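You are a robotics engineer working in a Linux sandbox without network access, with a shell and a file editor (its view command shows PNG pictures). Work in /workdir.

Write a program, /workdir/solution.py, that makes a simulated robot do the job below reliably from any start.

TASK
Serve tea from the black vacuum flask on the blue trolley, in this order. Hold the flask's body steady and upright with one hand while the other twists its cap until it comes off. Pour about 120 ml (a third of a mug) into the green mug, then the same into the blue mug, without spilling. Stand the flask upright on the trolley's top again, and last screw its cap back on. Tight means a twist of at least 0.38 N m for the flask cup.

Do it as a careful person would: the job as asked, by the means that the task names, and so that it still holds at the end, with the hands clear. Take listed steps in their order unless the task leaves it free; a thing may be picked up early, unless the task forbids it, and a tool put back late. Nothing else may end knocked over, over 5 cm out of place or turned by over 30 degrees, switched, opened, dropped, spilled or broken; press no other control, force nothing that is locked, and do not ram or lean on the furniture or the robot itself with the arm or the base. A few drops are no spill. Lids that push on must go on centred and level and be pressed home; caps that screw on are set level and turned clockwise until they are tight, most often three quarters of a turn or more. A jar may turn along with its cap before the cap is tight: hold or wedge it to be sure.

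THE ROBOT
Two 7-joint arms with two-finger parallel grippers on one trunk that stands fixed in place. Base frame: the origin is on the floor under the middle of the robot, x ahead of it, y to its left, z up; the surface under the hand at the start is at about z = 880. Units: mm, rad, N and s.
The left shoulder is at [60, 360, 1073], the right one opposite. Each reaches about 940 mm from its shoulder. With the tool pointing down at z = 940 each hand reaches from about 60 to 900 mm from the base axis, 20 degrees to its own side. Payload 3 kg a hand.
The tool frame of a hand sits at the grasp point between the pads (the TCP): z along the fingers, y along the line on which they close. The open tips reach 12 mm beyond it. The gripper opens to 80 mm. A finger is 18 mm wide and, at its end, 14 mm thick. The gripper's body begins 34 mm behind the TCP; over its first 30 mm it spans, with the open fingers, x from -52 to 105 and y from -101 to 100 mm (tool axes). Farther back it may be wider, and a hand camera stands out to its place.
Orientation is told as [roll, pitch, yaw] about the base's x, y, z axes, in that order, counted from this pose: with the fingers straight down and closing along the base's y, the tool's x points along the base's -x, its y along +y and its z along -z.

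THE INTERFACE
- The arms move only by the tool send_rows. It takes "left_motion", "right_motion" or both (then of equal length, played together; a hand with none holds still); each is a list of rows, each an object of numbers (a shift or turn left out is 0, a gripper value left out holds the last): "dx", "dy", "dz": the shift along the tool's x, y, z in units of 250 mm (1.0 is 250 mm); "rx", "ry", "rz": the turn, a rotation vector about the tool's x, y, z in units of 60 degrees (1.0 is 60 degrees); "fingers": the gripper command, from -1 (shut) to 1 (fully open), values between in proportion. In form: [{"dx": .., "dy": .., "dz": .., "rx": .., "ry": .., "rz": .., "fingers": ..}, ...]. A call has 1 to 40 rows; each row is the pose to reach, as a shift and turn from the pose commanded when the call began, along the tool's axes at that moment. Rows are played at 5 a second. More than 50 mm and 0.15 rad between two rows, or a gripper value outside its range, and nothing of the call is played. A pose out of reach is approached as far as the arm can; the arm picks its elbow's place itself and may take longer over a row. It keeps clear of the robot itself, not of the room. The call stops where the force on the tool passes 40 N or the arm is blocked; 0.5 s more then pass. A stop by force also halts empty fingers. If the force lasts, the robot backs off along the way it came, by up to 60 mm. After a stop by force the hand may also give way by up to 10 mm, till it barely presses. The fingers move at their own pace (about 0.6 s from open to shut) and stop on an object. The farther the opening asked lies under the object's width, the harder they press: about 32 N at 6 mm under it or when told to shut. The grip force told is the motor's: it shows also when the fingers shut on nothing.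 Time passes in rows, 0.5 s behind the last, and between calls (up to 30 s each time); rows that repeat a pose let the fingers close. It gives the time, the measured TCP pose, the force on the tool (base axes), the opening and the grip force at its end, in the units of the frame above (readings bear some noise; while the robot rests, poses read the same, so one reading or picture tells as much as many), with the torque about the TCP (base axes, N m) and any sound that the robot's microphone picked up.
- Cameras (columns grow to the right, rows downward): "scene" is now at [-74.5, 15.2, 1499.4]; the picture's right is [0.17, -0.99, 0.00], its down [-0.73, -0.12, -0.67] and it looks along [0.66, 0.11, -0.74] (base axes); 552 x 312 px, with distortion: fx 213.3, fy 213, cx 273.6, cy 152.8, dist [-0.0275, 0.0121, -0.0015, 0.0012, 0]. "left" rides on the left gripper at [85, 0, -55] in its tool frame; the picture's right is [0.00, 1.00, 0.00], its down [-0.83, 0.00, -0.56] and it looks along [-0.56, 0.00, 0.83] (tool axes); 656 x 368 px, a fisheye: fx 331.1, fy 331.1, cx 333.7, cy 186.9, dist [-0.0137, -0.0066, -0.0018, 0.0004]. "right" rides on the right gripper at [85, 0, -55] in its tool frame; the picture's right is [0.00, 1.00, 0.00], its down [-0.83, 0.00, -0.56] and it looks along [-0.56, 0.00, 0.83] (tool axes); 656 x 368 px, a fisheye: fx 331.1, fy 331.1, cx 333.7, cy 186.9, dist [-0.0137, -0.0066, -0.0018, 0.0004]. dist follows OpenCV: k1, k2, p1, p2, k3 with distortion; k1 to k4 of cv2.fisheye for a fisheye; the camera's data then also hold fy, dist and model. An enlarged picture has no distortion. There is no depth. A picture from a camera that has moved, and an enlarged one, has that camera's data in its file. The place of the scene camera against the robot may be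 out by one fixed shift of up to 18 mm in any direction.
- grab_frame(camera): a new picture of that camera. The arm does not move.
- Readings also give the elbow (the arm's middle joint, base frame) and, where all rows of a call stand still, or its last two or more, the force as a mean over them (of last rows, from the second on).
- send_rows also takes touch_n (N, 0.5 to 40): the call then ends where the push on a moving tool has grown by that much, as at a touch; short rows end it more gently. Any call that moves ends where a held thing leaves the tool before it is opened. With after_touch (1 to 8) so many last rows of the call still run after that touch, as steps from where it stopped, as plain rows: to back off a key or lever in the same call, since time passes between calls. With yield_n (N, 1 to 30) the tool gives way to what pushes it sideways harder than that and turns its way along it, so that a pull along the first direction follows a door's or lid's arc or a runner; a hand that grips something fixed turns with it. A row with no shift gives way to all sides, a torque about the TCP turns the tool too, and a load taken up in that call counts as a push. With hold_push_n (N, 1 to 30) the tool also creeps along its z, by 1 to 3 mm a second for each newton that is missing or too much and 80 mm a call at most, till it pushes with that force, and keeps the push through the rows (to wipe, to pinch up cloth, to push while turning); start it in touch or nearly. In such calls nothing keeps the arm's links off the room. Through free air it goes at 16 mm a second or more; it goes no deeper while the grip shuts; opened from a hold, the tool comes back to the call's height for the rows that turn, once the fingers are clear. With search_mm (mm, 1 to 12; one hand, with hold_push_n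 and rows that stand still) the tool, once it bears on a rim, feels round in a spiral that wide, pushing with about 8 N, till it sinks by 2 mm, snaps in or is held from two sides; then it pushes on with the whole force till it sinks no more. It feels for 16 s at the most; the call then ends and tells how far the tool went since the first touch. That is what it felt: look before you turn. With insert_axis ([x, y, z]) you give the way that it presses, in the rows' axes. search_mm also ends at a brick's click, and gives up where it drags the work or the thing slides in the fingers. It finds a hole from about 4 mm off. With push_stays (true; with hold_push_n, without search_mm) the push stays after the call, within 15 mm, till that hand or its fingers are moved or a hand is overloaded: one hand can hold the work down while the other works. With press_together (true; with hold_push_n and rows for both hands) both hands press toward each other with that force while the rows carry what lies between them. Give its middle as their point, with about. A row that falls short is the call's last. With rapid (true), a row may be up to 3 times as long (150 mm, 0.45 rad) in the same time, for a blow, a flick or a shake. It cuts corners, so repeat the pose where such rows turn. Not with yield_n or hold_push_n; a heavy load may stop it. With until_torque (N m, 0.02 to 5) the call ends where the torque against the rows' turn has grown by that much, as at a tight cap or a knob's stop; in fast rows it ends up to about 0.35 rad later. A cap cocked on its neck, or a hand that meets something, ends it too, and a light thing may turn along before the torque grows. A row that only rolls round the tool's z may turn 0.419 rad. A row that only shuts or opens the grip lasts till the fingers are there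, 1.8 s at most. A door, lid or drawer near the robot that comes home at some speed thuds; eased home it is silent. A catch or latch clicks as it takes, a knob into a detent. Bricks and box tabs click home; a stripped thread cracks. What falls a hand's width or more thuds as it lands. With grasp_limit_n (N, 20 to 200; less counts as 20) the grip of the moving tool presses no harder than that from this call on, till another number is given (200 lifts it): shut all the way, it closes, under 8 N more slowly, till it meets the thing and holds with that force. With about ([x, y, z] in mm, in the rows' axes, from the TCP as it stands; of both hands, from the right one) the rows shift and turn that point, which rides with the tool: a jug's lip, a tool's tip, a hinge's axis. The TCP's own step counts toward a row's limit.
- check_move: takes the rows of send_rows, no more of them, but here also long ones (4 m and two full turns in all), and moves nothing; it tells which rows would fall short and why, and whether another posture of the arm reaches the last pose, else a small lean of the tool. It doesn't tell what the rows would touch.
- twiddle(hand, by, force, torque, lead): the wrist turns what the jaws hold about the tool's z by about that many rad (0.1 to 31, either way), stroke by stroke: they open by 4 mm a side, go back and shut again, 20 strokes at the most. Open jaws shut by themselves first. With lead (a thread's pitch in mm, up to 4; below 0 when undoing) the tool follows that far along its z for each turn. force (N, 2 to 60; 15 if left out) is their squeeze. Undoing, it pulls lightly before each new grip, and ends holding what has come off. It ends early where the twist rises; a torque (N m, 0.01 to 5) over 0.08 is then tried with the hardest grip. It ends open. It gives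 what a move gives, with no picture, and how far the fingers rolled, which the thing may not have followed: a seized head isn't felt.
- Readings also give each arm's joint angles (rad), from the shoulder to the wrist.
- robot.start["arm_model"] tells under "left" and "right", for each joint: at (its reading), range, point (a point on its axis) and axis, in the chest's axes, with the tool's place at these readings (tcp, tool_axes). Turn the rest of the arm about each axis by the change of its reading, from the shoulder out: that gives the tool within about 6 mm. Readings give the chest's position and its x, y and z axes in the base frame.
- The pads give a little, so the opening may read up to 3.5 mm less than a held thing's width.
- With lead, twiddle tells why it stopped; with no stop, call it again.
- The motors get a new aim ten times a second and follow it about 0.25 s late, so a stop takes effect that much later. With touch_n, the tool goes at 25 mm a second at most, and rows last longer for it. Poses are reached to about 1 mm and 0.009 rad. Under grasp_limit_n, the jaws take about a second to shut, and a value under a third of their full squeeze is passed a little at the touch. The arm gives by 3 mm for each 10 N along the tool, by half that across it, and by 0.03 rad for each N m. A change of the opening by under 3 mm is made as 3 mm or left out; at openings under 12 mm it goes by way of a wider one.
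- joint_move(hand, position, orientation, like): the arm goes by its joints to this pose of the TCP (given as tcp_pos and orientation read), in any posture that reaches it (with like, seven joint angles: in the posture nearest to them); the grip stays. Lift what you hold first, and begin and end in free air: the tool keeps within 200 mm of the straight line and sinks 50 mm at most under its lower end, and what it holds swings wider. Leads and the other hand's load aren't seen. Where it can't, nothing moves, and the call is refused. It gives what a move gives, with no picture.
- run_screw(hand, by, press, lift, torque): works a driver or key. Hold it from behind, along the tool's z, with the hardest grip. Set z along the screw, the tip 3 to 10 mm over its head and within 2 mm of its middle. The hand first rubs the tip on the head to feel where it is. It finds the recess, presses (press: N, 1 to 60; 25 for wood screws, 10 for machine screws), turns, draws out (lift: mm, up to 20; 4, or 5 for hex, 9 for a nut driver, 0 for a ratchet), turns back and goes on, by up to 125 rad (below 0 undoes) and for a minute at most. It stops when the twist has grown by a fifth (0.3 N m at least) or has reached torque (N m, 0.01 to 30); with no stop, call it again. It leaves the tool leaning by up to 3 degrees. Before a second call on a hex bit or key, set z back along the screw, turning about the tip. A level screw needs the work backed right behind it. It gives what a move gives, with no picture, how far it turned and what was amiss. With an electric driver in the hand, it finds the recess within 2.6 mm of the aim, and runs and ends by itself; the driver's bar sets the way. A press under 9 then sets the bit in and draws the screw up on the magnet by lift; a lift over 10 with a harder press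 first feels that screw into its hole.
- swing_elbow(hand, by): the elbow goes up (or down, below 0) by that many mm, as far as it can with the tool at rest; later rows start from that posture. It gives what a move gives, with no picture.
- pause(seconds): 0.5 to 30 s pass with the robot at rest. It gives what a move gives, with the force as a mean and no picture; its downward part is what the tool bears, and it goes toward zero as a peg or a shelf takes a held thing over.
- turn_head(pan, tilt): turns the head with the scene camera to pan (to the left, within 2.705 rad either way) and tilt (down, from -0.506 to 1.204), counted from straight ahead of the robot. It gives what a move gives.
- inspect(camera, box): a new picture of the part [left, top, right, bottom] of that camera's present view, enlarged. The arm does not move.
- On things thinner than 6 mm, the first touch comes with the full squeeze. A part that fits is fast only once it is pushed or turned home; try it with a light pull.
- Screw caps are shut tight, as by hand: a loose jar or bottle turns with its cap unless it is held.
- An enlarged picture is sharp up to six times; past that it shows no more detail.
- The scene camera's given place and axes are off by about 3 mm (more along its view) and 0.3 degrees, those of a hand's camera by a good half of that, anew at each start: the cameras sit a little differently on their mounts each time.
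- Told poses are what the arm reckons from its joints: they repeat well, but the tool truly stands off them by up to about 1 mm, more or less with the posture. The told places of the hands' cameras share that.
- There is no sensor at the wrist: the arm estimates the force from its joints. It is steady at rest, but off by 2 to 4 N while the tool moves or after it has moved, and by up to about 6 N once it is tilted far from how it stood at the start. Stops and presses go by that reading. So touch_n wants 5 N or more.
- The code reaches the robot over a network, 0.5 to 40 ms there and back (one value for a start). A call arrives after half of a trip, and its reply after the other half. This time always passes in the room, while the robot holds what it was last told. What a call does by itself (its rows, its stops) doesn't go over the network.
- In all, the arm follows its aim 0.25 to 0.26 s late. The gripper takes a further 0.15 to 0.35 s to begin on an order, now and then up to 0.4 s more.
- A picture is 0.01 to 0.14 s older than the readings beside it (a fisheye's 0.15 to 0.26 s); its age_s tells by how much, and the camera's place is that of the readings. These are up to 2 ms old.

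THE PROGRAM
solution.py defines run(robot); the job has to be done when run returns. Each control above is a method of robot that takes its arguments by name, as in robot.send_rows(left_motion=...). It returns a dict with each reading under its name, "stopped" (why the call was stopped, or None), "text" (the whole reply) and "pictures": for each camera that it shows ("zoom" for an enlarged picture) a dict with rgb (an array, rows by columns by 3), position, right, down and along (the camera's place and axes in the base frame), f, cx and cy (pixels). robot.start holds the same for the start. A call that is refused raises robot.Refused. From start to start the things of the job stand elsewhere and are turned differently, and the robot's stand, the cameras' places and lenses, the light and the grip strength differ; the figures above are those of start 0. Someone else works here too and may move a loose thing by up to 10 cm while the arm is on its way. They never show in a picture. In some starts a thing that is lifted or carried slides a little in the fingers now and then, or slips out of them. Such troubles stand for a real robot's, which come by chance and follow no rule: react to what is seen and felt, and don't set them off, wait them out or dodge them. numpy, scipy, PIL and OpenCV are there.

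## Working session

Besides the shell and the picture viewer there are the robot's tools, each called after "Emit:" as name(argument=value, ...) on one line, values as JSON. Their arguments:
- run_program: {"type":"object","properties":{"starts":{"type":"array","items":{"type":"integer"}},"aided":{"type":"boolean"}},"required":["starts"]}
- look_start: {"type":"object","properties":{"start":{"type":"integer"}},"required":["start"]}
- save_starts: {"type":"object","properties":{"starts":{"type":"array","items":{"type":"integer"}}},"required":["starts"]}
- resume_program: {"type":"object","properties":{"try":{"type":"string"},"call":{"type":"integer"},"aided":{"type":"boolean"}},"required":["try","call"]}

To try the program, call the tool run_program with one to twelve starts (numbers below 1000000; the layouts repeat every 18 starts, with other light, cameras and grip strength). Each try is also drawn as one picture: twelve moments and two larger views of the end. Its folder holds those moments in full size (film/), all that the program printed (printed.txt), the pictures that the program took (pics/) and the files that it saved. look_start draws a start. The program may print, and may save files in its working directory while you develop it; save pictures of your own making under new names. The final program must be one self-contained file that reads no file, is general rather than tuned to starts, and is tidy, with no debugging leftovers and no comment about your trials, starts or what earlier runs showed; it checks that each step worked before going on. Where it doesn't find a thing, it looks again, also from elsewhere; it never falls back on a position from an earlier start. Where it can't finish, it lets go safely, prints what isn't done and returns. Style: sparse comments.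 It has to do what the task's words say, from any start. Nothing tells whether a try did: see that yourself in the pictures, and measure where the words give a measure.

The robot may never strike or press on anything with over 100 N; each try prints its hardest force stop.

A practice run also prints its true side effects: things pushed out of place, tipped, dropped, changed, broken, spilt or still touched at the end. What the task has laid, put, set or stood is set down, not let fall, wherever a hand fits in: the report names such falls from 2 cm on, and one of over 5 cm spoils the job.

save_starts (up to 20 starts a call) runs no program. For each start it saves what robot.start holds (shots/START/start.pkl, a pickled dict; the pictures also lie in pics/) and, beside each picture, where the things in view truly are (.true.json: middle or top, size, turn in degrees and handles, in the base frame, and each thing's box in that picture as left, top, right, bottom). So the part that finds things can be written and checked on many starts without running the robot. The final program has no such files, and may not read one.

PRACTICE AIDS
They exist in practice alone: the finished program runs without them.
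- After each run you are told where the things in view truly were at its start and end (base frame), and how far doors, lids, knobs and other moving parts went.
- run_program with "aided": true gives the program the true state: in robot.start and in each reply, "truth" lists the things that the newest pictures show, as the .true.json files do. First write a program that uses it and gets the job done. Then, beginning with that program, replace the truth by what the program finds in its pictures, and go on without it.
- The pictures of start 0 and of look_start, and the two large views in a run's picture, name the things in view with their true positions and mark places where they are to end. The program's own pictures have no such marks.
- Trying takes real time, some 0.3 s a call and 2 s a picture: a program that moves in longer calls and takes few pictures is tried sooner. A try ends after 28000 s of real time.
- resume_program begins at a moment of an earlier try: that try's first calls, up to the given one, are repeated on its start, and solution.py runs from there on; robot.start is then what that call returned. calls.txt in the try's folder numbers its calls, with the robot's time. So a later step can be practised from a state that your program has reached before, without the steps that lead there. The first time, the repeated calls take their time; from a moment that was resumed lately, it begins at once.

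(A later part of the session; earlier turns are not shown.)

```bash
cd /workdir; cat dev/src/c_plan.py
```

```text
# Models and plans

HAND_SKIN = np.vstack([
    lattice([-10, 10], [-54, 54], [12]), lattice([-10, 10], [-68, 68], [-24]),
    lattice([-32, 32], [-75, -38, 0, 38, 75], [-34, -66, -100]), lattice([-24, 24], [-101, 101], [-34, -66, -100]),
    lattice([-52], [-30, 30], [-40, -90]), lattice([65, 105], [-26, 26], [-34, -80]),
    rings([(48, -120), (52, -160), (55, -200), (55, -240), (55, -280)], 8)])
HAND_BALLS = np.array([[0, -65, -65, 50], [0, 0, -70, 55], [0, 65, -65, 50], [82, 0, -58, 38], [0, -45, -8, 28],
                       [0, 45, -8, 28], [0, 0, 8, 48], [0, 0, -140, 55], [0, 0, -220, 65]], float)
# A chair frame hangs from the hoist, sloping up toward the trolley's left edge; placed from the middle of the top.
SLUNG_FRAME = np.array([[x, 400 + s, 700 - s] for x, s in lattice(around(225, 45), np.arange(0, 400, 50))])
FLASK_SKIN = rings([(FLASK_R, h) for h in np.linspace(0, SHOULDER_H, 7)]
                   + [(NECK_R, h) for h in np.linspace(205, FLASK_H, 3)], 16)


class Arm:
    def __init__(self, start, hand):
        model, chest = start["arm_model"][hand], np.array(start["chest position"])
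        self.zero = np.array(model["at"])
        self.low, self.high = np.array(model["range"]).T
        self.low[3] = 0.45  # The elbow is at full stretch here, well before its stop.
        self.points, self.axes = np.array(model["point"]) + chest, unit(np.array(model["axis"]))
        self.tcp = np.array(model["tcp"]) + chest
        self.tool = Rotation.from_matrix(np.array(model["tool_axes"]).T).as_matrix()

    def forward(self, q):
        R, t = np.eye(3), np.zeros(3)
        points, axes = np.empty((7, 3)), np.empty((7, 3))
        for i in range(7):
            points[i], axes[i] = R @ self.points[i] + t, R @ self.axes[i]
            R = R @ spin(self.axes[i], q[i] - self.zero[i])
            t = points[i] - R @ self.points[i]
        return (R @ self.tcp + t, R @ self.tool), points, axes

    def solve(self, pose, q, rounds):
        mid, half = (self.low + self.high) / 2, (self.high - self.low) / 2
        for n in range(rounds):
            (p, R), points, axes = self.forward(q)
            error = np.r_[(pose[0] - p) / 300, rotvec(pose[1] @ R.T)]
            if np.linalg.norm(error) < 2e-3 and n > 1:
                return q
            J = np.vstack([np.cross(axes, p - points).T / 300, axes.T])
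            inverse = J.T @ np.linalg.inv(J @ J.T + 1e-3 * np.eye(6))
            relief = -0.15 * ((q - mid) / half) ** 5 * (n < rounds // 3)
            dq = inverse @ error + relief - inverse @ (J @ relief)
            q = np.clip(q + dq * min(1, 0.4 / (np.abs(dq).max() + 1e-9)), self.low, self.high)
        return None

    def trace(self, q, poses):
        """Joint angles along the poses, or None where the arm cannot follow them."""
        path = []
        for pose in poses:
            q = self.solve(pose, q, 14 if path else 40)
            if q is None:
                return None
            path.append(q)

    def margin(self, path):
        return -1.0 if path is None else float(np.minimum(path - self.low, self.high - path).min())

    def balls(self, q):
        tool, joints, _ = self.forward(q)
        forearm = np.linspace(joints[3], joints[5], 6)
        return np.vstack([np.c_[placed(HAND_BALLS[:, :3], tool), HAND_BALLS[:, 3]], np.c_[forearm, np.full(6, 75)]])


def ball_gap(a, b):
    return float((np.linalg.norm(a[:, None, :3] - b[:, :3], axis=2) - a[:, None, 3] - b[:, 3]).min())


class Trolley:
    def __init__(self, centre, turn):
        self.centre, self.turn, self.top, self.things = centre, turn, ROUGH_TOP, {}

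    def point(self, xy, height=0.0):
        return np.r_[xy, self.top + height]

    def overhang(self, xy):
        return (np.abs((xy - self.centre) @ spin(UP, self.turn)[:2, :2]) - MAT_HALF).max(-1)

    def places(self, near, step, inset):
        """Places on the top, nearest first."""
        places = near + lattice(around(800, step), around(800, step))
        places = places[self.overhang(places) < -inset]
        return places[np.argsort(np.linalg.norm(places - near, axis=1))]

    def overhead(self):
        middles = placed(SLUNG_FRAME, upright(self.centre, self.top, self.turn))
        return np.c_[middles, np.full(len(middles), 50)]

    def posts(self, but=None):
        """The things on the top as cylinders; a mug's handle may be turned any way."""
        return [(xy, r, self.top + h) for name, xy in self.things.items() if name != but for r, h in POSTS[name]]

    def gap(self, points, but=None):
        return min(np.maximum(np.linalg.norm(points[:, :2] - xy, axis=1) - r, points[:, 2] - z).min()
                   for xy, r, z in self.posts(but))

    def rise(self, points, over):
        """How far the points have to go up to pass that far over the top and the things on it."""
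        floor = np.full(len(points), self.top)
        for xy, r, z in self.posts():
            near = np.linalg.norm(points[:, :2] - xy, axis=1) < r + 12
            floor[near] = np.maximum(floor[near], z)
        return float((floor + over - points[:, 2]).max())


class Hold:
    """How the flask sits in the right hand: the height of the grip, its axis's depth and lean in the pads."""

    def __init__(self, height=GRIP_H, depth=GRIP_DEPTH, lean=0.0):
        self.height, self.depth, self.lean = height, depth, lean
        self.axes = spin([0, 1, 0], lean) @ side_axes(0).T
        self.foot = depth * UP - height * self.axes[:, 2]

    def slid(self, mm):
        return Hold(self.height + mm, self.depth, self.lean)

    def flask(self, tool):
        return placed(self.foot, tool), tool[1] @ self.axes

    def tool(self, flask):
        R = flask[1] @ self.axes.T
        return flask[0] - R @ self.foot, R

    def skin(self, flask):
        return np.vstack([placed(FLASK_SKIN, flask), placed(HAND_SKIN, self.tool(flask))])

    def balls(self, arm, q):
        middles = placed(np.linspace(25, 215, 4)[:, None] * UP, self.flask(arm.forward(q)[0]))
        return np.vstack([arm.balls(q), np.c_[middles, np.full(4, 45)]])


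class Pour:
    """Flask poses that bring the lip over a mug as the flask tilts (degrees) toward a bearing."""

    def __init__(self, trolley, hold, mug, bearing, hand_side):
        self.bearing, self.hand_side = bearing, hand_side
        self.lip = trolley.point(mug, MUG_H + 18) - 8 * heading(bearing)
        self.tilts = np.linspace(FIRST_TILT, LAST_TILT, 10)
        self.lifts = np.array([max(0.0, trolley.rise(hold.skin(self.lowest(t)), 13)) for t in self.tilts])
        foot = self.at(FIRST_TILT)[0]
        self.early = np.linspace(0, FIRST_TILT, 6)
        self.feet = np.array([foot + UP * trolley.rise(hold.skin((foot, self.axes(t))), CLEARANCE)
                              for t in self.early[:-1]] + [foot])

    def axes(self, tilt):
        return spin(np.cross(UP, heading(self.bearing)), np.radians(tilt)) @ spin(UP, self.bearing + self.hand_side)

    def lowest(self, tilt):
        R = self.axes(tilt)
        return self.lip - R @ (FLASK_H * UP + NECK_R * heading(-self.hand_side)), R

    def at(self, tilt):
        if tilt < FIRST_TILT:
            return np.array([np.interp(tilt, self.early, c) for c in self.feet.T]), self.axes(tilt)
        return raised(self.lowest(tilt), np.interp(tilt, self.tilts, self.lifts))

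    def between(self, a, b, step):
        return [self.at(t) for t in np.linspace(a, b, 1 + max(1, int(np.ceil(abs(b - a) / step))))[1:]]


def carry_path(trolley, hold, a, b):
    """Flask poses from a to b, as low as the things on the top allow, and the greatest lift among them."""
    way = [a] + steps(a, b, 12, 0.05)
    need = np.array([max(0.0, trolley.rise(hold.skin(f), CLEARANCE)) for f in way])
    index = np.arange(len(way))
    lifts = [(need - 8.0 * np.maximum(0, np.abs(index - k) - 1)).max() for k in index]
    marks = [a] + [raised(f, h) for f, h in zip(way, lifts)] + [b]
    poses = [f for m, n in zip(marks, marks[1:]) if not close(m, n, 0.3, 0.005) for f in steps(m, n, 16, 0.06)]
    return poses or [b], max(lifts)


def backed(tool, mm):
    return tool[0] - mm * tool[1][:, 2], tool[1]


def hand_gap(trolley, tool, standoff):
    return trolley.gap(np.vstack([placed(HAND_SKIN, backed(tool, d)) for d in np.linspace(0, standoff, 8)]))


def plan_grasp(arm, trolley, xy):
    """The side from which to take the flask, and from how far off; or None."""
    options = []
    for azimuth, standoff in lattice(np.radians(np.arange(30, 156, 5)), [210, 140, 75]):
        tool = Hold().tool(upright(xy, trolley.top, azimuth))
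        gap = hand_gap(trolley, tool, standoff)
        if gap > -15:
            margin = arm.margin(arm.trace(SIDE_POSTURE, [backed(tool, d) for d in np.linspace(standoff, 0, 4)]))
            score = min(gap, 25) / 12 + 3 * min(margin, 0.45) + standoff / 200 - 0.4 * abs(azimuth - np.pi / 2)
            options += [(score, azimuth, standoff)] * (margin > 0.05)
    return max(options)[1:] if options else None


def cap_pose(trolley, xy):
    return trolley.point(xy, CAPPED_H - CAP_DEPTH), down_axes(np.radians(30))


def cap_in_reach(arm, q, trolley, xy):
    seat = cap_pose(trolley, xy)
    return arm.margin(arm.trace(q, [raised(seat, 100), raised(seat, 50), seat])) > 0.3


def plan_stand(arm, q, trolley, hold, here, near, suits):
    """An upright flask pose on the top, as near to a place as the other things and the arm allow; or None."""
    places = trolley.places(near, 20, 55)
    options = lattice(np.arange(len(places)), np.radians(np.arange(50, 141, 10)))
    index, azimuths = options[:, 0].astype(int), options[:, 1]
    costs = (np.linalg.norm(places - near, axis=1)[index] / 100 + 0.4 * np.abs(azimuths - np.pi / 2)
             + 0.3 * np.abs(azimuths - bearing_of(here[1][:, 0])))
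    unsuited = set()
    for k in np.argsort(costs):
        spot = upright(places[index[k]], trolley.top, azimuths[k])
        tool = Hold().tool(spot)
        if index[k] in unsuited or trolley.gap(placed(FLASK_SKIN, spot)) < 25 or hand_gap(trolley, tool, 90) < 15:
            continue
        if not suits(spot[0][:2]):
            unsuited.add(index[k])
        elif arm.margin(arm.trace(q, steps(hold.tool(here), tool, 60, 0.25) + [backed(tool, 90)])) > 0.08:
            return spot
    return None


def plan_pour(arm, q, trolley, hold, here, mug):
    """The lowest pour that the arm follows with ease, and its joint angles over the tilt; or None."""
    options = []
    for bearing, hand_side in np.radians(lattice(np.arange(-20, 181, 10), np.arange(-60, 76, 15))):
        if 40 < np.degrees(bearing + hand_side) < 165:
            pour = Pour(trolley, hold, mug, bearing, hand_side)
            cost = (pour.lifts[4:8].mean() / 25 + (pour.feet[:, 2].max() - trolley.top) / 150
                    + max(0.0, trolley.overhang(pour.feet[0, :2]) + 30) / 100 + 0.15 * abs(abs(hand_side) - 0.7))
            options.append((cost, pour))
    lowest, best = np.inf, None
    for cost, pour in sorted(options, key=lambda option: option[0]):
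        if cost > lowest:
            break
        way, lift = carry_path(trolley, hold, here, pour.at(0))
        tilting = pour.between(0, LAST_TILT, 8)
        path = arm.trace(q, [hold.tool(f) for f in way[::-4][::-1] + tilting])
        if path is not None:
            cost += (lift / 200 + 6 * max(0.0, 0.4 - arm.margin(path[-len(tilting):]))
                     + 3 * max(0.0, 0.2 - arm.margin(path)))
            if cost < lowest:
                lowest, best = cost, (pour, path[-len(tilting) - 1:])
    return best


def swept_in_serving(arm, q, trolley, hold, first, last):
    """Points that the flask and the right hand will pass low over the top."""
    poses = [first]
    for colour in COLOURS:
        plan = plan_pour(arm, q, trolley, hold, poses[-1], trolley.things[colour])
        if plan:
            pour, q = plan[0], plan[1][0]
            poses += carry_path(trolley, hold, poses[-1], pour.at(0))[0] + pour.between(LAST_TILT, 0, 8)
    poses += carry_path(trolley, hold, poses[-1], last)[0]
    points = np.vstack([hold.skin(f) for f in poses])
    return points[points[:, 2] < trolley.top + CAP_H + CLEARANCE]


def aloft(trolley, pose):
    """A pose of the left hand that passes over the flask, a little nearer to its shoulder."""
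    return trolley.point(pose[0][:2] + [-60, 35], 305), pose[1]


def leaves_room(trolley, cap, obstacles):
    return ball_gap(np.r_[trolley.point(cap, 130), 85][None], obstacles) > 0


def plan_cap_grip(arm, q, trolley, xy, obstacles, room):
    """The left hand's pose round the cap where it stands on the top, with that much room; or None."""
    highest, best, obstacles = -np.inf, None, np.vstack([obstacles, trolley.overhead()])
    for azimuth in np.radians(np.arange(-45, 211, 15)):
        pose = trolley.point(xy, CAP_H - CAP_DEPTH), down_axes(azimuth)
        gap = trolley.gap(placed(HAND_SKIN, pose), but="cap")
        path = arm.trace(q, [aloft(trolley, pose), raised(pose, 115), pose]) if gap > room else None
        if arm.margin(path) > 0.1 + room / 100:
            gap = min(gap, ball_gap(np.vstack([arm.balls(j) for j in path]), obstacles))
            score = min(gap, 50) / 25 + 3 * min(arm.margin(path), 0.5) - 0.2 * abs(azimuth - 1)
            if gap > room and score > highest:
                highest, best = score, pose
    return best


def plan_cap_place(arm, q, trolley, flask, swept, obstacles):
    """The left hand's pose for setting the cap down: near the flask, out of its way, far from the edges; or None."""
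    places = trolley.places(flask, 20, 50)
    costs = (np.linalg.norm(places - flask, axis=1) + 1.5 * np.maximum(0, 110 + trolley.overhang(places))
             + 8 * np.maximum(0, 70 - KDTree(swept[:, :2]).query(places)[0]))
    for xy in places[np.argsort(costs)]:
        if leaves_room(trolley, xy, obstacles) and trolley.gap(trolley.point(xy)[None]) > CAP_RIM_R + 10:
            pose = plan_cap_grip(arm, q, trolley, xy, obstacles, 12)
            if pose:
                return pose
    return None


def view_pose(target, bearing, distance, slope=np.radians(58), off_axis=np.radians(17)):
    """Tool pose whose camera sees the target clear of the fingers."""
    h = heading(bearing)
    R = spin(np.cross(UP, h), slope + off_axis - np.pi / 2) @ down_axes(bearing + np.pi)
    return target - distance * (h * np.cos(slope) - UP * np.sin(slope)) - R @ CAMERA, R


def plan_view(arm, q, here, target, distances, obstacles, dislike):
    """The bearing and pose from which the left camera best sees a target, clear of the obstacles; or None."""
    highest, best = -np.inf, None
    for bearing, distance in lattice(np.radians(np.arange(-150, 51, 10)), distances):
        pose = view_pose(target, bearing, distance)
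        score = -dislike(bearing, placed(CAMERA, pose)) - distance / 400
        path = arm.trace(q, steps(here, pose, 70, 0.3)) if score + 4 > highest else None
        if path is not None:
            gap = ball_gap(np.vstack([arm.balls(j) for j in path]), obstacles)
            score += min(gap, 60) / 25 + 4 * min(arm.margin(path), 0.4)
            if gap > 5 and score > highest:
                highest, best = score, (bearing, pose)
    return best
```

```bash
cd /workdir; sed -n 1,340p dev/src/d_job.py
```

```text
# The robot

class Unfinished(Exception):
    pass


def as_row(base, pose):
    shift, turn = base[1].T @ (pose[0] - base[0]) / 250, rotvec(base[1].T @ pose[1]) / np.radians(60)
    return dict(zip(("dx", "dy", "dz", "rx", "ry", "rz"), map(float, (*shift, *turn))))


class Body:
    def __init__(self, robot):
        self.robot, self.now, self.mounts = robot, robot.start, {}
        self.arms = {hand: Arm(robot.start, hand) for hand in ("left", "right")}
        for hand in self.arms:
            self.calibrated(hand, robot.start["pictures"][hand])

    def call(self, name, **args):
        reply = getattr(self.robot, name)(**args)
        if "left_tcp_pos" in reply:
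            self.now = reply
        return reply

    def read(self, hand, key):
        return np.array(self.now[f"{hand}_{key}"], float)

    def joints(self, hand):
        return self.read(hand, "joint angles")

    def pose(self, hand):
        turn = Rotation.from_euler("xyz", self.read(hand, "orientation"))
        return self.read(hand, "tcp_pos"), turn.as_matrix() @ HOME_AXES

    def holds(self, hand):
        return 60 < self.read(hand, "opening") < 77

    def calibrated(self, camera, picture):
        pic = {**picture, **{k: np.array(picture[k], float) for k in ("position", "right", "down", "along")}}
        if camera in self.arms:
            tool, opening = self.pose(camera), self.read(camera, "opening")
            if self.mounts.get(camera) is None and opening > 78:
                self.mounts[camera] = mount_shift({**pic, "position": placed(CAMERA, tool)}, tool, opening)
            if self.mounts.get(camera) is not None:
                pic["position"] = placed(CAMERA + self.mounts[camera], tool)
        return pic

    def grab(self, camera):
        return self.calibrated(camera, self.call("grab_frame", camera=camera)["pictures"][camera])

    def look(self, camera):
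        self.call("pause", seconds=0.5)
        return self.grab(camera)

    def zoom(self, camera, box):
        return self.calibrated(camera, self.call("inspect", camera=camera, box=box)["pictures"]["zoom"])

    def send(self, hand, rows, **args):
        stopped = self.call("send_rows", **{f"{hand}_motion": rows}, **args)["stopped"]
        if stopped and "left the tool" in stopped:
            self.call("pause", seconds=1)
        return stopped

    def play(self, hand, poses, **args):
        """Moves through the poses; returns why it was stopped, or None."""
        poses = steps(self.pose(hand), poses[0], 45, 0.13) + poses[1:]
        for k in range(0, len(poses), 40):
            base = self.pose(hand)
            stopped = self.send(hand, [as_row(base, p) for p in poses[k:k + 40]], **args)
            if stopped:
                return stopped
        return None

    def go(self, hand, pose, mm=40.0, rad=0.12, within=4.0):
        for _ in range(3):
            stopped = self.play(hand, steps(self.pose(hand), pose, mm, rad))
            if stopped or close(self.pose(hand), pose, within, within / 100 + 0.003):
                break
        if not close(self.pose(hand), pose, max(within, 4), max(within, 4) / 100):
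            raise Unfinished(f"the {hand} hand was held up ({stopped or 'out of reach'})")

    def feel(self, hand, pose, newtons):
        """Moves slowly to the pose; True where it touches something on the way."""
        return bool(self.play(hand, steps(self.pose(hand), pose, 4, 0.04), touch_n=newtons))

    def grip(self, hand, shut):
        self.send(hand, [{"fingers": -1 if shut else 1}] * 2)

    def roll(self, wrist, step=0.38, rise=0.0, **args):
        """Turns the left hand about its own axis until its last joint reads the given angle."""
        turn = (self.joints("left")[6] - wrist) / np.radians(60)
        n = int(np.clip(np.ceil(abs(turn) * np.radians(60) / step), 1, 40))
        return self.send("left", [{"rz": turn * k / n, "dz": -rise / 250 * k / n} for k in range(1, n + 1)], **args)


# The job

class TeaService(Body):
    def __init__(self, robot):
        super().__init__(robot)
        self.trolley = self.lookout = self.home = None
        self.hold, self.last_tilt = Hold(), None
        self.flask_lifted, self.cap_loose = False, False

    def flask(self):
        return self.hold.flask(self.pose("right"))

    def right_side(self, xy=None):
        """The right arm and the flask as obstacles to the left arm: as they are, or with the flask stood at xy."""
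        shift = np.zeros(3) if xy is None else self.trolley.point(xy) - self.flask()[0]
        return self.hold.balls(self.arms["right"], self.joints("right")) + np.r_[shift, 0]

    def suits_flask(self, xy):
        cap = self.trolley.things.get("cap")
        return ((cap is None or leaves_room(self.trolley, cap, self.right_side(xy)))
                and cap_in_reach(self.arms["left"], self.joints("left"), self.trolley, xy))

    def park_left(self):
        self.go("left", self.lookout, within=60)

    def aim_left(self, target, distances, obstacles, dislike, tried):
        """Takes the left camera to a view of the target from a side not tried yet."""
        def cost(bearing, eye):
            return dislike(bearing, eye) + 3 * sum(abs(bearing - b) < 0.5 for b in tried)
        view = plan_view(self.arms["left"], self.joints("left"), self.pose("left"), target, distances,
                         np.vstack([obstacles, self.trolley.overhead()]), cost)
        if view:
            tried.append(view[0])
            self.play("left", steps(self.pose("left"), view[1], 40, 0.12))
        return view is not None

    def look_round(self, xy, tried):
        """A picture of a place on the top, past the right arm."""
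        target, obstacles = self.trolley.point(xy, 60), self.right_side()

        def hidden(_, eye):
            return max(0.0, -ball_gap(np.c_[np.linspace(target, eye, 12), np.full(12, 45)], obstacles)) / 20
        self.aim_left(target, [450, 510], obstacles, hidden, tried)
        return self.look("left")

    # Finding things

    def find_trolley(self):
        for pan in (0.0, 0.5, -0.5):
            self.call("turn_head", pan=pan, tilt=0.72)
            found = trolley_in(self.look("scene"), 600 * heading(pan) + ROUGH_TOP * UP, 600)
            if found:
                break
        else:
            raise Unfinished("the trolley is not in sight")
        trolley = self.trolley = Trolley(*found)
        self.lookout = view_pose(trolley.point(trolley.centre - [45, 0], 40), -np.pi / 2, 540, 1.08, 0.47)
        self.go("right", (trolley.point(trolley.centre - [80, 320], 450), self.pose("right")[1]), within=30)
        self.park_left()
        pic = self.look("left")
        trolley.centre, trolley.turn = trolley_in(pic, trolley.point(trolley.centre), 400) or found
        rims = [fit_rim(self.zoom("left", box_round(pic, rim, 65)), rim) for rim in self.note_mugs(pic).values()]
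        heights = [rim[2] - RIM_H for rim, share in rims if share > 0.7]
        trolley.top = np.mean(heights or [trolley.top])

    def last_seen(self, name):
        return self.trolley.things.get(name, self.trolley.centre)

    def note_mugs(self, pic):
        seen = mugs_in(pic, self.trolley.point(self.trolley.centre, RIM_H), 310)
        seen = {colour: rim for colour, rim in seen.items() if self.trolley.overhang(rim[:2]) < 15}
        self.trolley.things.update({colour: rim[:2] for colour, rim in seen.items()})
        return seen

    def note_cap(self, pic):
        """Looks for the cap where it was last, then all over the top; True where it is seen."""
        trolley = self.trolley
        places = trolley.places(self.last_seen("cap"), 3, 15)
        for colour in COLOURS:
            places = places[np.linalg.norm(places - trolley.things[colour], axis=1) > MUG_R + CAP_R - 5]
        feet = np.c_[places, np.full(len(places), trolley.top)]
        for foot in (cap_in(pic, some) for some in (feet[:60], feet)):
            if foot is not None:
                if apart(foot[:2], trolley.things.get("cap", np.inf)) > 3.5:
                    trolley.things["cap"] = foot[:2]
                return True
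        return False

    def note_things(self):
        pic = self.look("left")
        seen = set(self.note_mugs(pic))
        return seen | {"cap"} if self.cap_loose and not self.holds("left") and self.note_cap(pic) else seen

    def moved_since(self, before):
        return any(apart(xy, before.get(name, np.inf)) > 10 for name, xy in self.trolley.things.items())

    def find_things(self):
        """Looks over the top from the lookout, and from elsewhere for a mug that is not seen; returns what is seen."""
        seen, tried = self.note_things(), {colour: [] for colour in COLOURS}
        for colour in COLOURS * 3:
            if colour not in seen:
                seen |= set(self.note_mugs(self.look_round(self.last_seen(colour), tried[colour])))
        if any(tried.values()):
            self.park_left()
        if not all(colour in self.trolley.things for colour in COLOURS):
            raise Unfinished("a mug is not in sight")
        return seen

    def find_flask(self, by_hand, tried):
        trolley = self.trolley
        if by_hand:
            pic = self.look_round(trolley.centre, tried)
            self.park_left()
        else:
            pic = self.zoom("scene", box_round(self.look("scene"), trolley.point(trolley.centre, 80), 380))
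        places = trolley.places(trolley.centre, 4, -15)
        return flask_from_above(pic, np.c_[places, np.full(len(places), trolley.top)])

    # Taking, carrying and standing the flask

    def take_flask(self):
        foot, tried = None, []
        for attempt in range(8):
            if foot is None:
                foot = self.find_flask(attempt % 2, tried)
            if foot is not None:
                foot = self.reach_for_flask(foot)
            if self.holds("right"):
                self.home = self.flask()[0][:2]
                return
        raise Unfinished("the flask was not found or could not be gripped")

    def reach_for_flask(self, foot):
        """Tries to grip the flask from the side; returns where it was last seen, or None."""
        trolley, arm, things = self.trolley, self.arms["right"], dict(self.trolley.things)
        plan = plan_grasp(arm, trolley, foot[:2])
        if plan is None:
            return None
        azimuth, standoff = plan
        tool = Hold().tool(upright(foot[:2], trolley.top, azimuth))
        room, entry = min(10, hand_gap(trolley, tool, standoff) - 5), backed(tool, standoff)
        posture = arm.trace(SIDE_POSTURE, [entry, raised(entry, 150), raised(entry, 290)])
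        self.call("joint_move", hand="right", position=list(raised(entry, 290)[0]),
                  orientation=[0, -np.pi / 2, azimuth], like=list(SIDE_POSTURE if posture is None else posture[-1]))
        self.go("right", raised(entry, 150), mm=30)
        self.note_things()
        if not self.moved_since(things):
            self.go("right", entry, mm=25)
            for distance, leeway in ((75, 45), (9, 15)):
                expected, foot = foot, flask_ahead(self.look("right"), foot, 140)
                if foot is None or apart(foot, expected) > leeway:
                    break
                tool = Hold().tool(upright(foot[:2], trolley.top, azimuth))
                if hand_gap(trolley, tool, standoff) < room:
                    break
                self.go("right", backed(tool, max(distance, 55)), mm=25, within=1.0)
            else:
                if not self.feel("right", backed(tool, 9), 9) and self.close_on_flask():
                    return foot
                self.grip("right", False)
                self.go("right", backed(tool, 55), mm=10)
            self.go("right", entry, mm=25)
        self.go("right", raised(entry, 290))
        return foot

    def close_on_flask(self):
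        """Centres the open right hand on the standing flask and grips it."""
        pic, tool = self.look("right"), self.pose("right")
        point, axis, clear = flask_in_hand(pic, tool)
        if clear < 0.45:
            return False
        self.hold = Hold()
        standing = upright(placed(point - 48 * axis, tool)[:2], self.trolley.top, bearing_of(tool[1][:, 2]))
        self.go("right", self.hold.tool(standing), mm=5, rad=0.04, within=0.8)
        self.grip("right", True)
        return self.holds("right")

    def check_hold(self):
        point, axis, clear = flask_in_hand(self.grab("right"), self.pose("right"))
        if not self.holds("right"):
            raise Unfinished("the flask has left the hand")
        lean = np.arcsin(axis[2])
        if clear > 0.45 and (abs(point[2] - self.hold.depth) > 1.5 or abs(lean - self.hold.lean) > 0.02):
            self.hold = Hold(self.hold.height, point[2], lean)

    def move_flask(self, poses):
        return self.play("right", [self.hold.tool(f) for f in poses])

    def carry(self, poses):
        """Moves the flask a little at a time. Where it slips, it is stood, gripped anew and False is returned."""
        self.flask_lifted = True
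        loads = [-self.read("right", "wrist_force")[2]]
        for k in range(0, len(poses), 2):
            stopped = self.move_flask(poses[k:k + 2])
            loads.append(-self.read("right", "wrist_force")[2])
            if stopped or loads[-1] < max(loads[-4:]) - 6.5 or not self.holds("right"):
                self.hold = self.hold.slid(np.clip(self.flask()[0][2] - self.trolley.top, 0, CLEARANCE))
                self.stand_nearby()
                return False
        if not close(self.flask(), poses[-1], 12, 0.08):
            raise Unfinished("the right arm could not follow its path")
        return True

    def way_to_stand(self, near, suits):
        self.check_hold()
        spot = plan_stand(self.arms["right"], self.joints("right"), self.trolley, self.hold, self.flask(), near, suits)
        if spot is None:
            raise Unfinished("there is no free place for the flask")
        return spot, carry_path(self.trolley, self.hold, self.flask(), raised(spot, CLEARANCE))[0]

    def put_down(self, spot):
        """Lowers the flask until the top bears it, lets it settle and grips it again."""
        self.check_hold()
        self.go("right", self.hold.tool(raised(spot, CLEARANCE)), mm=6, rad=0.04, within=1.5)
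        p, R = self.pose("right")
        lowest, before = (self.trolley.point(p[:2], GRIP_H - 7), R), np.inf
        while before - self.pose("right")[0][2] > 3:
            before = self.pose("right")[0][2]
            if not self.feel("right", lowest, 6) and before == p[2]:
                raise Unfinished("the flask did not meet the top")
        self.flask_lifted = False
        self.grip("right", False)
        if not self.close_on_flask():
            raise Unfinished("the flask could not be gripped again")

    def stand_nearby(self):
        spot, way = self.way_to_stand(self.flask()[0][:2], lambda _: True)
        self.move_flask(way)
        self.put_down(spot)

    def stand_flask(self):
        """Stands the flask near its old place, where the left hand can work the cap."""
        for _ in range(6):
            self.find_things()
            things = dict(self.trolley.things)
            spot, way = self.way_to_stand(self.home, self.suits_flask)
            if self.carry(way):
                self.note_things()
                if not self.moved_since(things):
                    return self.put_down(spot)
        raise Unfinished("the flask could not be carried to a free place")

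    # The cap
```

```bash
cd /workdir; sed -n 341,659p dev/src/d_job.py; cat dev/src/z_spy.py
```

```text
    def over_cap(self, seat, height):
        """The left hand's pose at a height over the cap's seat, turned as it is now."""
        return seat[0] + height * UP, down_axes(bearing_of(self.pose("left")[1][:, 0]))

    def grip_on_neck(self, seat, height):
        """Opens the fingers, brings them round the cap on the neck and shuts them; True where the cap is there."""
        if self.read("left", "opening") < 78:
            self.grip("left", False)
        if self.feel("left", self.over_cap(seat, height), 10):
            self.send("left", [{"dz": -6 / 250}])
        self.grip("left", True)
        return self.holds("left")

    def carry_cap(self, poses):
        """Moves the cap through the poses; False where it has slipped out."""
        for pose in poses:
            self.play("left", steps(self.pose("left"), pose, 25, 0.12))
            if not self.holds("left"):
                return False
            self.go("left", pose, within=8)
        return True

    def lift_cap(self, rest, height):
        """Lifts the gripped cap off its rest. Where it slides in the fingers it is put back and False is returned."""
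        self.play("left", steps(self.pose("left"), self.over_cap(rest, height), 8, 0.05))
        low = cap_hangs_low(self.look("left"), self.pose("left"))
        if low and self.holds("left"):
            self.feel("left", self.over_cap(rest, 0), 6)
        return self.holds("left") and not low

    def open_flask(self):
        self.find_trolley()
        self.find_things()
        self.take_flask()
        if not self.suits_flask(self.home):
            self.stand_flask()
        place = self.place_for_cap()
        seat = cap_pose(self.trolley, self.flask()[0][:2])
        self.go("left", raised(seat, 80))
        self.go("left", raised(seat, 48), within=1.5)
        if self.feel("left", seat, 10):
            raise Unfinished("the fingers do not pass the cap")
        self.twist_off(seat)
        if place:
            self.set_cap_down(place)
        self.park_left()

    def twist_off(self, seat):
        """Unscrews the cap, with open fingers round it to begin with, and lifts it clear of the neck."""
        for stroke in range(8):
            self.roll(WRIST_CLOCKWISE)
            if not self.grip_on_neck(seat, 3 if stroke else 0):
                raise Unfinished("the cap is not between the fingers")
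            self.roll(WRIST_CLOCKWISE + 0.3, step=0.05)
            self.roll(WRIST_ANTICLOCKWISE, step=0.3, rise=2.4, until_torque=0.5)
            if not self.holds("right"):
                raise Unfinished("the flask has left the hand")
            before = self.pose("left")[0][2]
            self.send("left", [{"dz": -2.5 / 250}, {"dz": -5 / 250}])
            if self.pose("left")[0][2] - before > 3:
                return self.lift_off_neck(seat)
            self.send("left", [{"dz": 5 / 250}])
            self.grip("left", False)
        raise Unfinished("the cap does not come off")

    def lift_off_neck(self, seat):
        """Lifts the loose cap; where it slips it is taken again, unless it has fallen off the flask."""
        self.cap_loose = True
        for _ in range(4):
            if self.lift_cap(seat, 80):
                break
            if not self.grip_on_neck(seat, 4):
                self.grip("left", False)
                self.go("left", self.over_cap(seat, 80), mm=15)
                break
        else:
            self.cap_loose = False
            raise Unfinished("the cap keeps slipping")
        self.roll(WRIST_MIDDLE)

    def place_for_cap(self):
        trolley, arm, q, flask = self.trolley, self.arms["right"], self.joints("right"), self.flask()
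        last = plan_stand(arm, q, trolley, self.hold, flask, self.home, self.suits_flask) or flask
        self.home = last[0][:2]
        return plan_cap_place(self.arms["left"], self.joints("left"), trolley, flask[0][:2],
                              swept_in_serving(arm, q, trolley, self.hold, flask, last),
                              np.vstack([self.right_side(), self.right_side(self.home)]))

    def set_cap_down(self, place):
        if self.holds("left") and self.carry_cap([aloft(self.trolley, place), raised(place, 115), raised(place, 30)]):
            self.feel("left", raised(place, -6), 6)
            self.trolley.things["cap"] = place[0][:2]
        self.grip("left", False)
        self.leave_top()

    def leave_top(self):
        p, R = self.pose("left")
        if self.trolley and p[2] < self.trolley.top + 280:
            self.go("left", (np.r_[p[:2], max(p[2] + 45, self.trolley.top + 150)], R), mm=12, within=40)
            self.go("left", aloft(self.trolley, (p, R)), within=40)

    def take_cap(self):
        """Picks the cap up from the top and lifts it over the flask's height."""
        trolley, tried = self.trolley, []
        for attempt in range(6):
            if attempt:
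                self.note_cap(self.look_round(self.last_seen("cap") if attempt % 2 else trolley.centre, tried))
                self.park_left()
            grip = "cap" in trolley.things and plan_cap_grip(
                self.arms["left"], self.joints("left"), trolley, trolley.things["cap"], self.right_side(), 0)
            if not grip:
                continue
            self.go("left", aloft(trolley, grip))
            self.go("left", raised(grip, 115), mm=30)
            seen = "cap" in self.note_things()
            if (seen or attempt > 1) and apart(trolley.things["cap"], grip[0][:2]) < 10:
                grip = np.r_[trolley.things["cap"], grip[0][2]], grip[1]
                self.go("left", raised(grip, 48), mm=20, within=1.5)
                if not self.feel("left", grip, 10):
                    self.grip("left", True)
                    if self.lift_cap(grip, 60) and self.carry_cap([raised(grip, 115), aloft(trolley, grip)]):
                        return
                self.grip("left", False)
            self.leave_top()
        raise Unfinished("the cap was not found or could not be gripped")

    def seat_cap(self, seat):
        """Lowers the held cap over the neck, feeling round where it bears on the lip; True where it sits level."""
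        def on_lip():
            return self.holds("left") and self.pose("left")[0][2] > seat[0][2] + 16
        if not self.carry_cap([raised(seat, 90)]):
            return False
        self.roll(WRIST_ANTICLOCKWISE)
        self.play("left", [self.over_cap(seat, 78)])
        self.feel("left", self.over_cap(seat, -8), 12)
        if on_lip():
            self.send("left", [{}] * 5, hold_push_n=8, search_mm=7)
        if not on_lip() and self.grip_on_neck(seat, 4) and not on_lip():
            return True
        self.lift_off_neck(seat)
        return False

    def twist(self):
        return (self.read("left", "wrist_torque")[2] - self.read("right", "wrist_torque")[2]) / 2

    def twist_on(self, seat):
        """Turns the seated cap clockwise until it is tight; False where it binds too early to be on its thread."""
        turned, slack = 0.0, self.twist()
        for _ in range(6):
            before, hardest = self.joints("left")[6], 0.0
            if self.roll(WRIST_CLOCKWISE, step=0.105, hold_push_n=5, until_torque=0.3):
                for _ in range(10):
                    self.send("left", [{"rz": 0.06}] * 2)
                    hardest = max(hardest, self.twist() - slack)
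                    if hardest > 0.58:
                        break
            turned += before - self.joints("left")[6]
            if hardest > (0.58 if turned < 2 * np.pi else 0.46):
                print(f"Cap: turned {np.degrees(turned):.0f} degrees, up to {hardest:.2f} N m")
                return turned > 1.5 * np.pi
            self.grip("left", False)
            self.roll(WRIST_ANTICLOCKWISE)
            slack = self.twist()
            if not self.grip_on_neck(seat, 1):
                break
        raise Unfinished("the cap does not get tight")

    def close_flask(self):
        for _ in range(5):
            if not self.holds("left"):
                self.grip("left", False)
                self.take_cap()
            seat = cap_pose(self.trolley, self.flask()[0][:2])
            if self.seat_cap(seat):
                self.cap_loose = False
                if self.twist_on(seat):
                    return
                self.grip("left", False)
                self.twist_off(seat)
        raise Unfinished("the cap does not go on level")

    # Pouring

    def fill(self, colour):
        arm, tried = self.arms["right"], []
        for _ in range(8):
            if colour not in self.find_things():
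                raise Unfinished("the mug is not in sight")
            self.check_hold()
            things = dict(self.trolley.things)
            plan = plan_pour(arm, self.joints("right"), self.trolley, self.hold, self.flask(), things[colour])
            if plan is None:
                raise Unfinished("the mug is out of reach")
            pour, path = plan
            if not self.carry(carry_path(self.trolley, self.hold, self.flask(), pour.at(0))[0]):
                continue
            self.note_things()
            if self.moved_since(things) or not self.carry(pour.between(0, FIRST_TILT, 3.6)):
                continue

            def off_side(bearing, _):
                aside = abs(wrapped(bearing - pour.bearing - np.pi))
                return 0.6 * abs(aside - 0.7) + 2 * (aside > 1.8)
            obstacles, amount = np.vstack([self.hold.balls(arm, q) for q in path[6:]]), None
            if self.aim_left(self.trolley.point(things[colour], 60), [360, 420, 480], obstacles, off_side, tried):
                pic = self.look("left")
                if colour in self.note_mugs(pic) and not self.moved_since(things):
                    amount = self.pour_portion(pour, pic, self.trolley.things[colour])
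            self.park_left()
            self.move_flask(pour.between(FIRST_TILT, 0, 3.2))
            if amount is not None:
                print(f"The {colour} mug: {amount:.0f} ml")
                if abs(amount - PORTION) > 25:
                    raise Unfinished("the amount is not right")
                return
        raise Unfinished("the flask could not be brought over the mug")

    def aim_lip(self, pour, rim, pic):
        """The pour set right for how the flask now sits in the hand and where its mouth is seen."""
        self.check_hold()
        shift = mouth_shift(pic, self.flask(), lattice(around(3, 1), around(3, 1), around(30, 0.5)))
        if shift is not None and abs(shift[2]) > 5:
            self.hold = self.hold.slid(-shift[2])
        return Pour(self.trolley, self.hold, rim[:2], pour.bearing, pour.hand_side)

    def pour_portion(self, pour, pic, mug):
        """Pours from the first tilt and back to it; returns what is in the mug, or None where it was lost from view."""
        box = box_round(pic, self.trolley.point(mug, 75), 85)
        pic = self.zoom("left", box)
        rim, share = fit_rim(pic, self.trolley.point(mug, RIM_H))
        amount, tilt = tea_in(pic, rim) if share > 0.6 else None, FIRST_TILT
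        for _ in range(3):
            if amount is None or amount > PORTION - 14 or self.last_tilt == LAST_TILT:
                break
            pour, self.last_tilt = self.let_run(pour, rim, box, tilt, amount)
            tilt = max(FIRST_TILT, self.last_tilt - 12)
            self.move_flask(pour.between(self.last_tilt, tilt, 4))
            self.call("pause", seconds=1)
            amount = tea_if_in_place(self.zoom("left", box), rim)
        self.move_flask(pour.between(tilt, FIRST_TILT, 3))
        return amount

    def let_run(self, pour, rim, box, tilt, amount):
        """Tilts on until the mug has nearly its portion; returns the pour as last aimed and the tilt reached."""
        slow_from = 74 if self.last_tilt is None else self.last_tilt - 4
        then, step, dry, running = self.now["t"] - 1, 0.0, 0, False
        while tilt < LAST_TILT:
            pic = self.zoom("left", box)
            seen = tea_if_in_place(pic, rim)
            if seen is None:
                break
            rate = max(0.0, seen - amount) / max(0.3, self.now["t"] - then)
            amount, then, running = max(amount, seen), self.now["t"], running or rate > 0
            if amount + 0.35 * rate > PORTION - 12:
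                break
            if rate < 3 and dry % 4 == 0:
                pour = self.aim_lip(pour, rim, pic)
            dry = dry + 1 if rate < 3 else 1
            step = stream_step(amount, rate, step) if running else float(np.clip((slow_from - tilt) / 2, 1, 4))
            tilt = min(LAST_TILT, tilt + step)
            if self.move_flask([pour.at(tilt)]):
                break
        return pour, tilt

    # The end

    def clear_left(self):
        if self.cap_loose and self.holds("left"):
            self.leave_top()
            place = self.place_for_cap()
            if place is None:
                raise Unfinished("there is no free place for the cap")
            self.set_cap_down(place)
        self.grip("left", False)
        self.leave_top()

    def clear_right(self):
        if self.flask_lifted and self.holds("right"):
            self.stand_nearby()
        if self.holds("right"):
            foot = self.flask()[0]
            self.grip("right", False)
            self.go("right", backed(self.pose("right"), 85), mm=8)
            pic = self.look("right")
            self.go("right", raised(self.pose("right"), 150), mm=25, within=30)
            if not self.cap_loose and flask_ahead(pic, foot, 40) is None:
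                raise Unfinished("the flask is not seen standing with its cap on")


def stream_step(amount, rate, last_step):
    """Degrees to tilt further to keep up a thin stream; near the end each step is given time to show."""
    if amount > PORTION - 35 and last_step > 0.25:
        return 0.0
    wanted = np.clip((PORTION - amount) / 4, 6, 14)
    return float(np.clip((wanted - rate) / 16 + wanted / 30, 0, 1))


def run(robot):
    job = TeaService(robot)
    left_undone = ["take the cap off", *(f"pour into the {colour} mug" for colour in COLOURS), "stand the flask",
                   "screw the cap on", "take the right hand away", "take the left hand away"]

    def done(step, action, *args):
        try:
            action(*args)
        except (Unfinished, robot.Refused) as why:
            print(f"Could not {step}: {why}")
            return False
        left_undone.remove(step)
        return True

    if done("take the cap off", job.open_flask):
        all(done(f"pour into the {colour} mug", job.fill, colour) for colour in COLOURS)
        if done("stand the flask", job.stand_flask):
            done("screw the cap on", job.close_flask)
    done("take the left hand away", job.clear_left)
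    done("take the right hand away", job.clear_right)
    print("Not done: " + "; ".join(left_undone) if left_undone else "Tea is served.")


# ---- development wrapper
import pickle as _pickle, traceback as _tb
np.set_printoptions(precision=2, suppress=True, linewidth=200)
_out = open('dev.txt', 'w')
def _say(*a): print(*a, file=_out); _out.flush()
class Spy:
    def __init__(self, robot):
        self.r = robot; self.start = robot.start; self.Refused = robot.Refused
        self.n = 0; self.last = {}; self.rel = {}; self.log = []; self.t = 0
        self.note('start', robot.start, {})
    def __getattr__(self, name):
        def f(**a):
            r = getattr(self.r, name)(**a); self.n += 1
            self.note(name, r, a)
            return r
        return f
    def note(self, name, r, a):
        if r.get('stopped'): _say(f'      #{self.n} {name} t={r.get("t")} STOP', r['stopped'][:120])
        for l in r['text'].split('\n'):
            if not l.startswith(('left','right','chest','head','t:','stopped','truth','hardest','stops so')) and l.strip() and name not in ('grab_frame', 'inspect', 'start'): _say(f'      #{self.n} TEXT', l[:200])
        if 'left_tcp_pos' not in r: return
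        self.t = r['t']
        self.log.append({k: v for k, v in r.items() if k not in ('pictures', 'text', 'arm_model')} | {'n': self.n, 'call': name, 'args': a})
        T = r.get('truth') or []
        ms = [t for t in T if t['name'] == 'enamel mug']
        for t in T:
            if 'centre' not in t: continue
            key = t['name']
            if key == 'enamel mug':
                if len(ms) != 2: continue
                key += str(ms.index(t))
            c = np.array(t['centre'])
            hand = {'vacuum flask': 'right', 'flask cup': 'left'}.get(key)
            if hand and r[hand + '_gripper_force'] > 5 and 55 < r[hand + '_opening'] < 76:
                R = Rotation.from_euler('xyz', r[hand + '_orientation']).as_matrix() @ HOME_AXES; rel = R.T @ (c - r[hand + '_tcp_pos'])
                if key not in self.rel or np.linalg.norm(rel - self.rel[key]) > 2.5:
                    _say(f'      #{self.n} t={r["t"]} HELD {key} {rel} tilt {t.get("tilt")} at {c} open {r[hand + "_opening"]} force {r[hand + "_gripper_force"]}'); self.rel[key] = rel
                self.last[key] = c
            else:
                self.rel.pop(key, None)
                if key not in self.last or np.linalg.norm(c - self.last[key]) > 4:
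                    _say(f'      #{self.n} t={r["t"]} {"MOVED" if key in self.last else "AT"} {key} {self.last.get(key)} -> {c} yaw {t.get("yaw")} tilt {t.get("tilt")}; L {r["left_tcp_pos"]} R {r["right_tcp_pos"]}'); self.last[key] = c
_spy = [None]
def _fmt(v):
    if isinstance(v, (float, np.floating)): return f'{v:.2f}'
    if isinstance(v, (tuple, list)): return '(' + ', '.join(map(_fmt, v[:4])) + ')'
    if isinstance(v, dict): return '{' + ', '.join(f'{k}: {_fmt(x)}' for k, x in v.items()) + '}'
    if isinstance(v, Pour): return f'Pour{np.degrees([v.bearing, v.hand_side])}'
    if isinstance(v, np.ndarray) and v.ndim > 1: return '..'
    return str(v)
def _wrap(f, name, enter=False):
    def g(*a, **k):
        if enter: _say(f'#{_spy[0].n} t={_spy[0].t} > {name}')
        try: r = f(*a, **k)
        except Exception as e:
            if enter: _say(f'#{_spy[0].n} ! {name} {e!r}')
            raise
        if not enter or r is not None: _say(f'   #{_spy[0].n} t={_spy[0].t} {name} = {_fmt(r)}')
        return r
    return g
for _n in ('mount_shift', 'trolley_in', 'mugs_in', 'flask_from_above', 'flask_ahead', 'flask_in_hand', 'mouth_shift', 'cap_hangs_low', 'plan_grasp', 'plan_stand', 'plan_pour', 'plan_view', 'cap_in', 'plan_cap_place'):
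    globals()[_n] = _wrap(globals()[_n], _n)
_ts = stream_step
def stream_step(amount, rate, last):
    s = _ts(amount, rate, last); R = Rotation.from_euler('xyz', _spy[0].log[-1]['right_orientation']).as_matrix() @ HOME_AXES
    _say(f'   #{_spy[0].n} t={_spy[0].t} tilt {np.degrees(np.arccos(-R[2, 0])):.1f} ml {amount:.0f} rate {rate:.0f} step {s:.2f}'); return s
for _n in ('find_trolley', 'take_flask', 'reach_for_flask', 'close_on_flask', 'carry', 'put_down', 'stand_nearby', 'stand_flask', 'twist_off', 'seat_cap', 'twist_on', 'fill', 'pour_portion', 'let_run', 'clear_left', 'clear_right', 'set_cap_down', 'take_cap', 'lift_off_neck', 'lift_cap', 'grip_on_neck'):
    setattr(TeaService, _n, _wrap(getattr(TeaService, _n), _n, True))
_fm = TeaService.take_flask
def _take(self):
    _say('top', self.trolley.top); return _fm(self)
TeaService.take_flask = _take
_run = run
def run(robot):
    _spy[0] = spy = Spy(robot)
    try: _run(spy)
    except Exception:
        _say(_tb.format_exc()); raise
    finally: _pickle.dump(spy.log, open('log.pkl', 'wb'))
```

```bash
cd /workdir; ls runs/022_start23; cat runs/022_start23/printed.txt; grep -n "" runs/022_start23/dev.txt | sed -n '/> fill/,$p' | grep -v "flask_in_hand\|mugs_in\|cap_in" | cut -c1-160 | head -150
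```

```text
calls.txt
dev.txt
film
film.png
log.pkl
pics
printed.txt
solution.py
The green mug: 127 ml
The blue mug: 64 ml
Could not pour into the blue mug: the amount is not right
Cap: turned 349 degrees, up to 0.64 N m
Not done: pour into the blue mug
42:#63 t=86.3 > fill
46:   #66 t=87.3 plan_pour = (Pour[60. 45.], ..)
47:#66 t=87.3 > carry
48:   #73 t=94.6 carry = True
51:#75 t=95.6 > carry
52:   #82 t=102.1 carry = True
53:   #82 t=102.1 plan_view = (-2.62, ([ 578.95  161.64 1220.72], ..))
55:#85 t=105.5 > pour_portion
56:#86 t=105.5 > let_run
58:   #88 t=105.5 mouth_shift = None
60:   #97 t=109.0 mouth_shift = [-1.   0.  -2.5]
62:   #106 t=112.3 mouth_shift = [-3.  2. -1.]
64:   #115 t=115.6 mouth_shift = [ -3.   -3.  -24.5]
66:   #124 t=118.9 mouth_shift = None
68:   #133 t=122.2 mouth_shift = None
70:   #142 t=125.5 mouth_shift = None
71:   #146 t=127.4 tilt 91.9 ml 1 rate 1 step 1.00
72:   #148 t=128.1 tilt 93.1 ml 14 rate 18 step 0.19
73:   #150 t=128.9 tilt 93.1 ml 41 rate 34 step 0.00
74:   #152 t=129.6 tilt 93.3 ml 46 rate 7 step 0.92
75:   #154 t=130.4 tilt 94.2 ml 55 rate 12 step 0.61
76:   #156 t=131.1 tilt 95.0 ml 69 rate 20 step 0.00
77:   #158 t=131.8 tilt 94.4 ml 90 rate 30 step 0.00
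78:   #160 t=132.6 tilt 94.8 ml 90 rate 0 step 0.71
79:   #162 t=133.4 tilt 95.5 ml 100 rate 12 step 0.00
80:   #164 t=134.2 tilt 95.5 ml 100 rate 0 step 0.57
81:   #166 t=134.9 let_run = (Pour[60. 45.], 96.01)
82:   #170 t=140.5 pour_portion = 126.80
83:#172 t=146.7 > fill
87:   #175 t=147.7 plan_pour = (Pour[10. 45.], ..)
88:#175 t=147.7 > carry
89:   #185 t=157.8 carry = True
92:#187 t=158.8 > carry
93:   #194 t=165.7 carry = True
94:   #194 t=165.7 plan_view = (-1.22, ([ 709.     95.35 1271.61], ..))
96:#197 t=168.2 > pour_portion
97:#198 t=168.2 > let_run
99:   #200 t=168.2 mouth_shift = None
101:   #209 t=171.8 mouth_shift = None
103:   #218 t=175.3 mouth_shift = None
104:   #224 t=177.9 tilt 99.0 ml 22 rate 28 step 0.00
105:   #226 t=178.6 tilt 99.0 ml 52 rate 42 step 0.00
106:   #228 t=179.3 tilt 99.5 ml 63 rate 17 step 0.29
107:   #230 t=180.1 tilt 99.2 ml 74 rate 13 step 0.28
108:   #232 t=180.8 tilt 99.7 ml 81 rate 10 step 0.31
109:   #234 t=181.6 tilt 99.9 ml 81 rate 0 step 0.94
110:   #236 t=182.3 tilt 100.8 ml 81 rate 0 step 0.94
111:   #238 t=183.0 tilt 102.0 ml 81 rate 0 step 0.94
113:   #241 t=183.8 mouth_shift = None
114:   #241 t=183.8 tilt 102.7 ml 83 rate 3 step 0.70
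115:   #243 t=184.8 tilt 103.4 ml 83 rate 0 step 0.88
116:   #245 t=185.5 tilt 104.2 ml 83 rate 0 step 0.88
117:   #247 t=186.3 tilt 105.3 ml 83 rate 0 step 0.88
119:   #250 t=187.0 mouth_shift = None
120:   #250 t=187.0 tilt 106.1 ml 83 rate 0 step 0.88
121:   #252 t=188.1 tilt 107.2 ml 83 rate 0 step 0.88
122:   #254 t=188.8 tilt 107.5 ml 83 rate 0 step 0.88
123:   #256 t=189.6 tilt 108.5 ml 83 rate 0 step 0.88
125:   #259 t=190.3 mouth_shift = None
126:   #259 t=190.3 tilt 109.5 ml 83 rate 0 step 0.88
127:   #261 t=191.3 tilt 110.7 ml 88 rate 5 step 0.00
128:   #263 t=192.1 tilt 110.6 ml 88 rate 0 step 0.77
129:   #265 t=192.8 tilt 110.6 ml 88 rate 0 step 0.00
130:   #267 t=193.6 tilt 111.3 ml 88 rate 0 step 0.77
132:   #270 t=194.3 mouth_shift = None
133:   #270 t=194.3 tilt 111.8 ml 88 rate 0 step 0.00
134:   #272 t=195.3 tilt 112.2 ml 88 rate 0 step 0.77
135:   #273 t=196.1 let_run = (Pour[10. 45.], 104.00)
136:   #277 t=202.0 pour_portion = 64.46
137:#279 ! fill Unfinished('the amount is not right')
138:#279 t=207.2 > stand_flask
142:   #282 t=208.2 plan_stand = ([ 436.7  -183.12  886.55], ..)
143:#282 t=208.2 > carry
144:   #290 t=215.7 carry = True
147:#292 t=216.7 > put_down
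149:      #295 send_rows t=220.8 STOP stopped in row 12 (right hand): the force on the tool changed by as much as was asked; the commanded pose now lies on th
150:      #296 send_rows t=221.8 STOP stopped in row 2 (right hand): the force on the tool changed by as much as was asked; the commanded pose now lies on the
151:#297 t=223.1 > close_on_flask
153:      #301 t=227.9 HELD vacuum flask [4.9  0.07 5.5 ] tilt 0 at [ 438. -183. 1002.] open 71.0 force 29.9
154:   #301 t=227.9 close_on_flask = True
155:#302 t=228.8 > take_cap
158:      #309 t=240.5 HELD flask cup [-0.7  -0.38  8.7 ] tilt 0 at [636.  97. 915.] open 71.4 force 30.2
159:#309 t=240.5 > lift_cap
160:   #312 t=243.6 cap_hangs_low = False
161:   #312 t=243.6 lift_cap = True
162:#316 t=248.0 > seat_cap
163:      #321 send_rows t=259.8 STOP stopped in row 22 (left hand): the force on the tool changed by as much as was asked; the commanded pose now lies on the
164:#321 t=259.8 > grip_on_neck
165:      #324 t=263.6 HELD flask cup [-0.96 -0.45  7.79] tilt 0 at [ 438. -183. 1106.] open 71.4 force 29.7
166:   #324 t=263.6 grip_on_neck = True
167:   #324 t=263.6 seat_cap = True
168:#324 t=263.6 > twist_on
169:#327 t=277.1 > grip_on_neck
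170:      #329 t=279.4 HELD flask cup [ 0.1 -0.1  8.3] tilt 0 at [ 438. -183. 1103.] open 72.0 force 30.4
171:   #329 t=279.4 grip_on_neck = True
172:      #330 send_rows t=284.4 STOP stopped in row 21 (left hand): the torque grew by the amount asked; the commanded pose is now the measured one
173:   #332 t=286.2 twist_on = True
174:#332 t=286.2 > clear_left
175:#335 t=289.8 > clear_right
176:   #340 t=296.5 flask_ahead = [ 438.19 -180.13  887.12]
```

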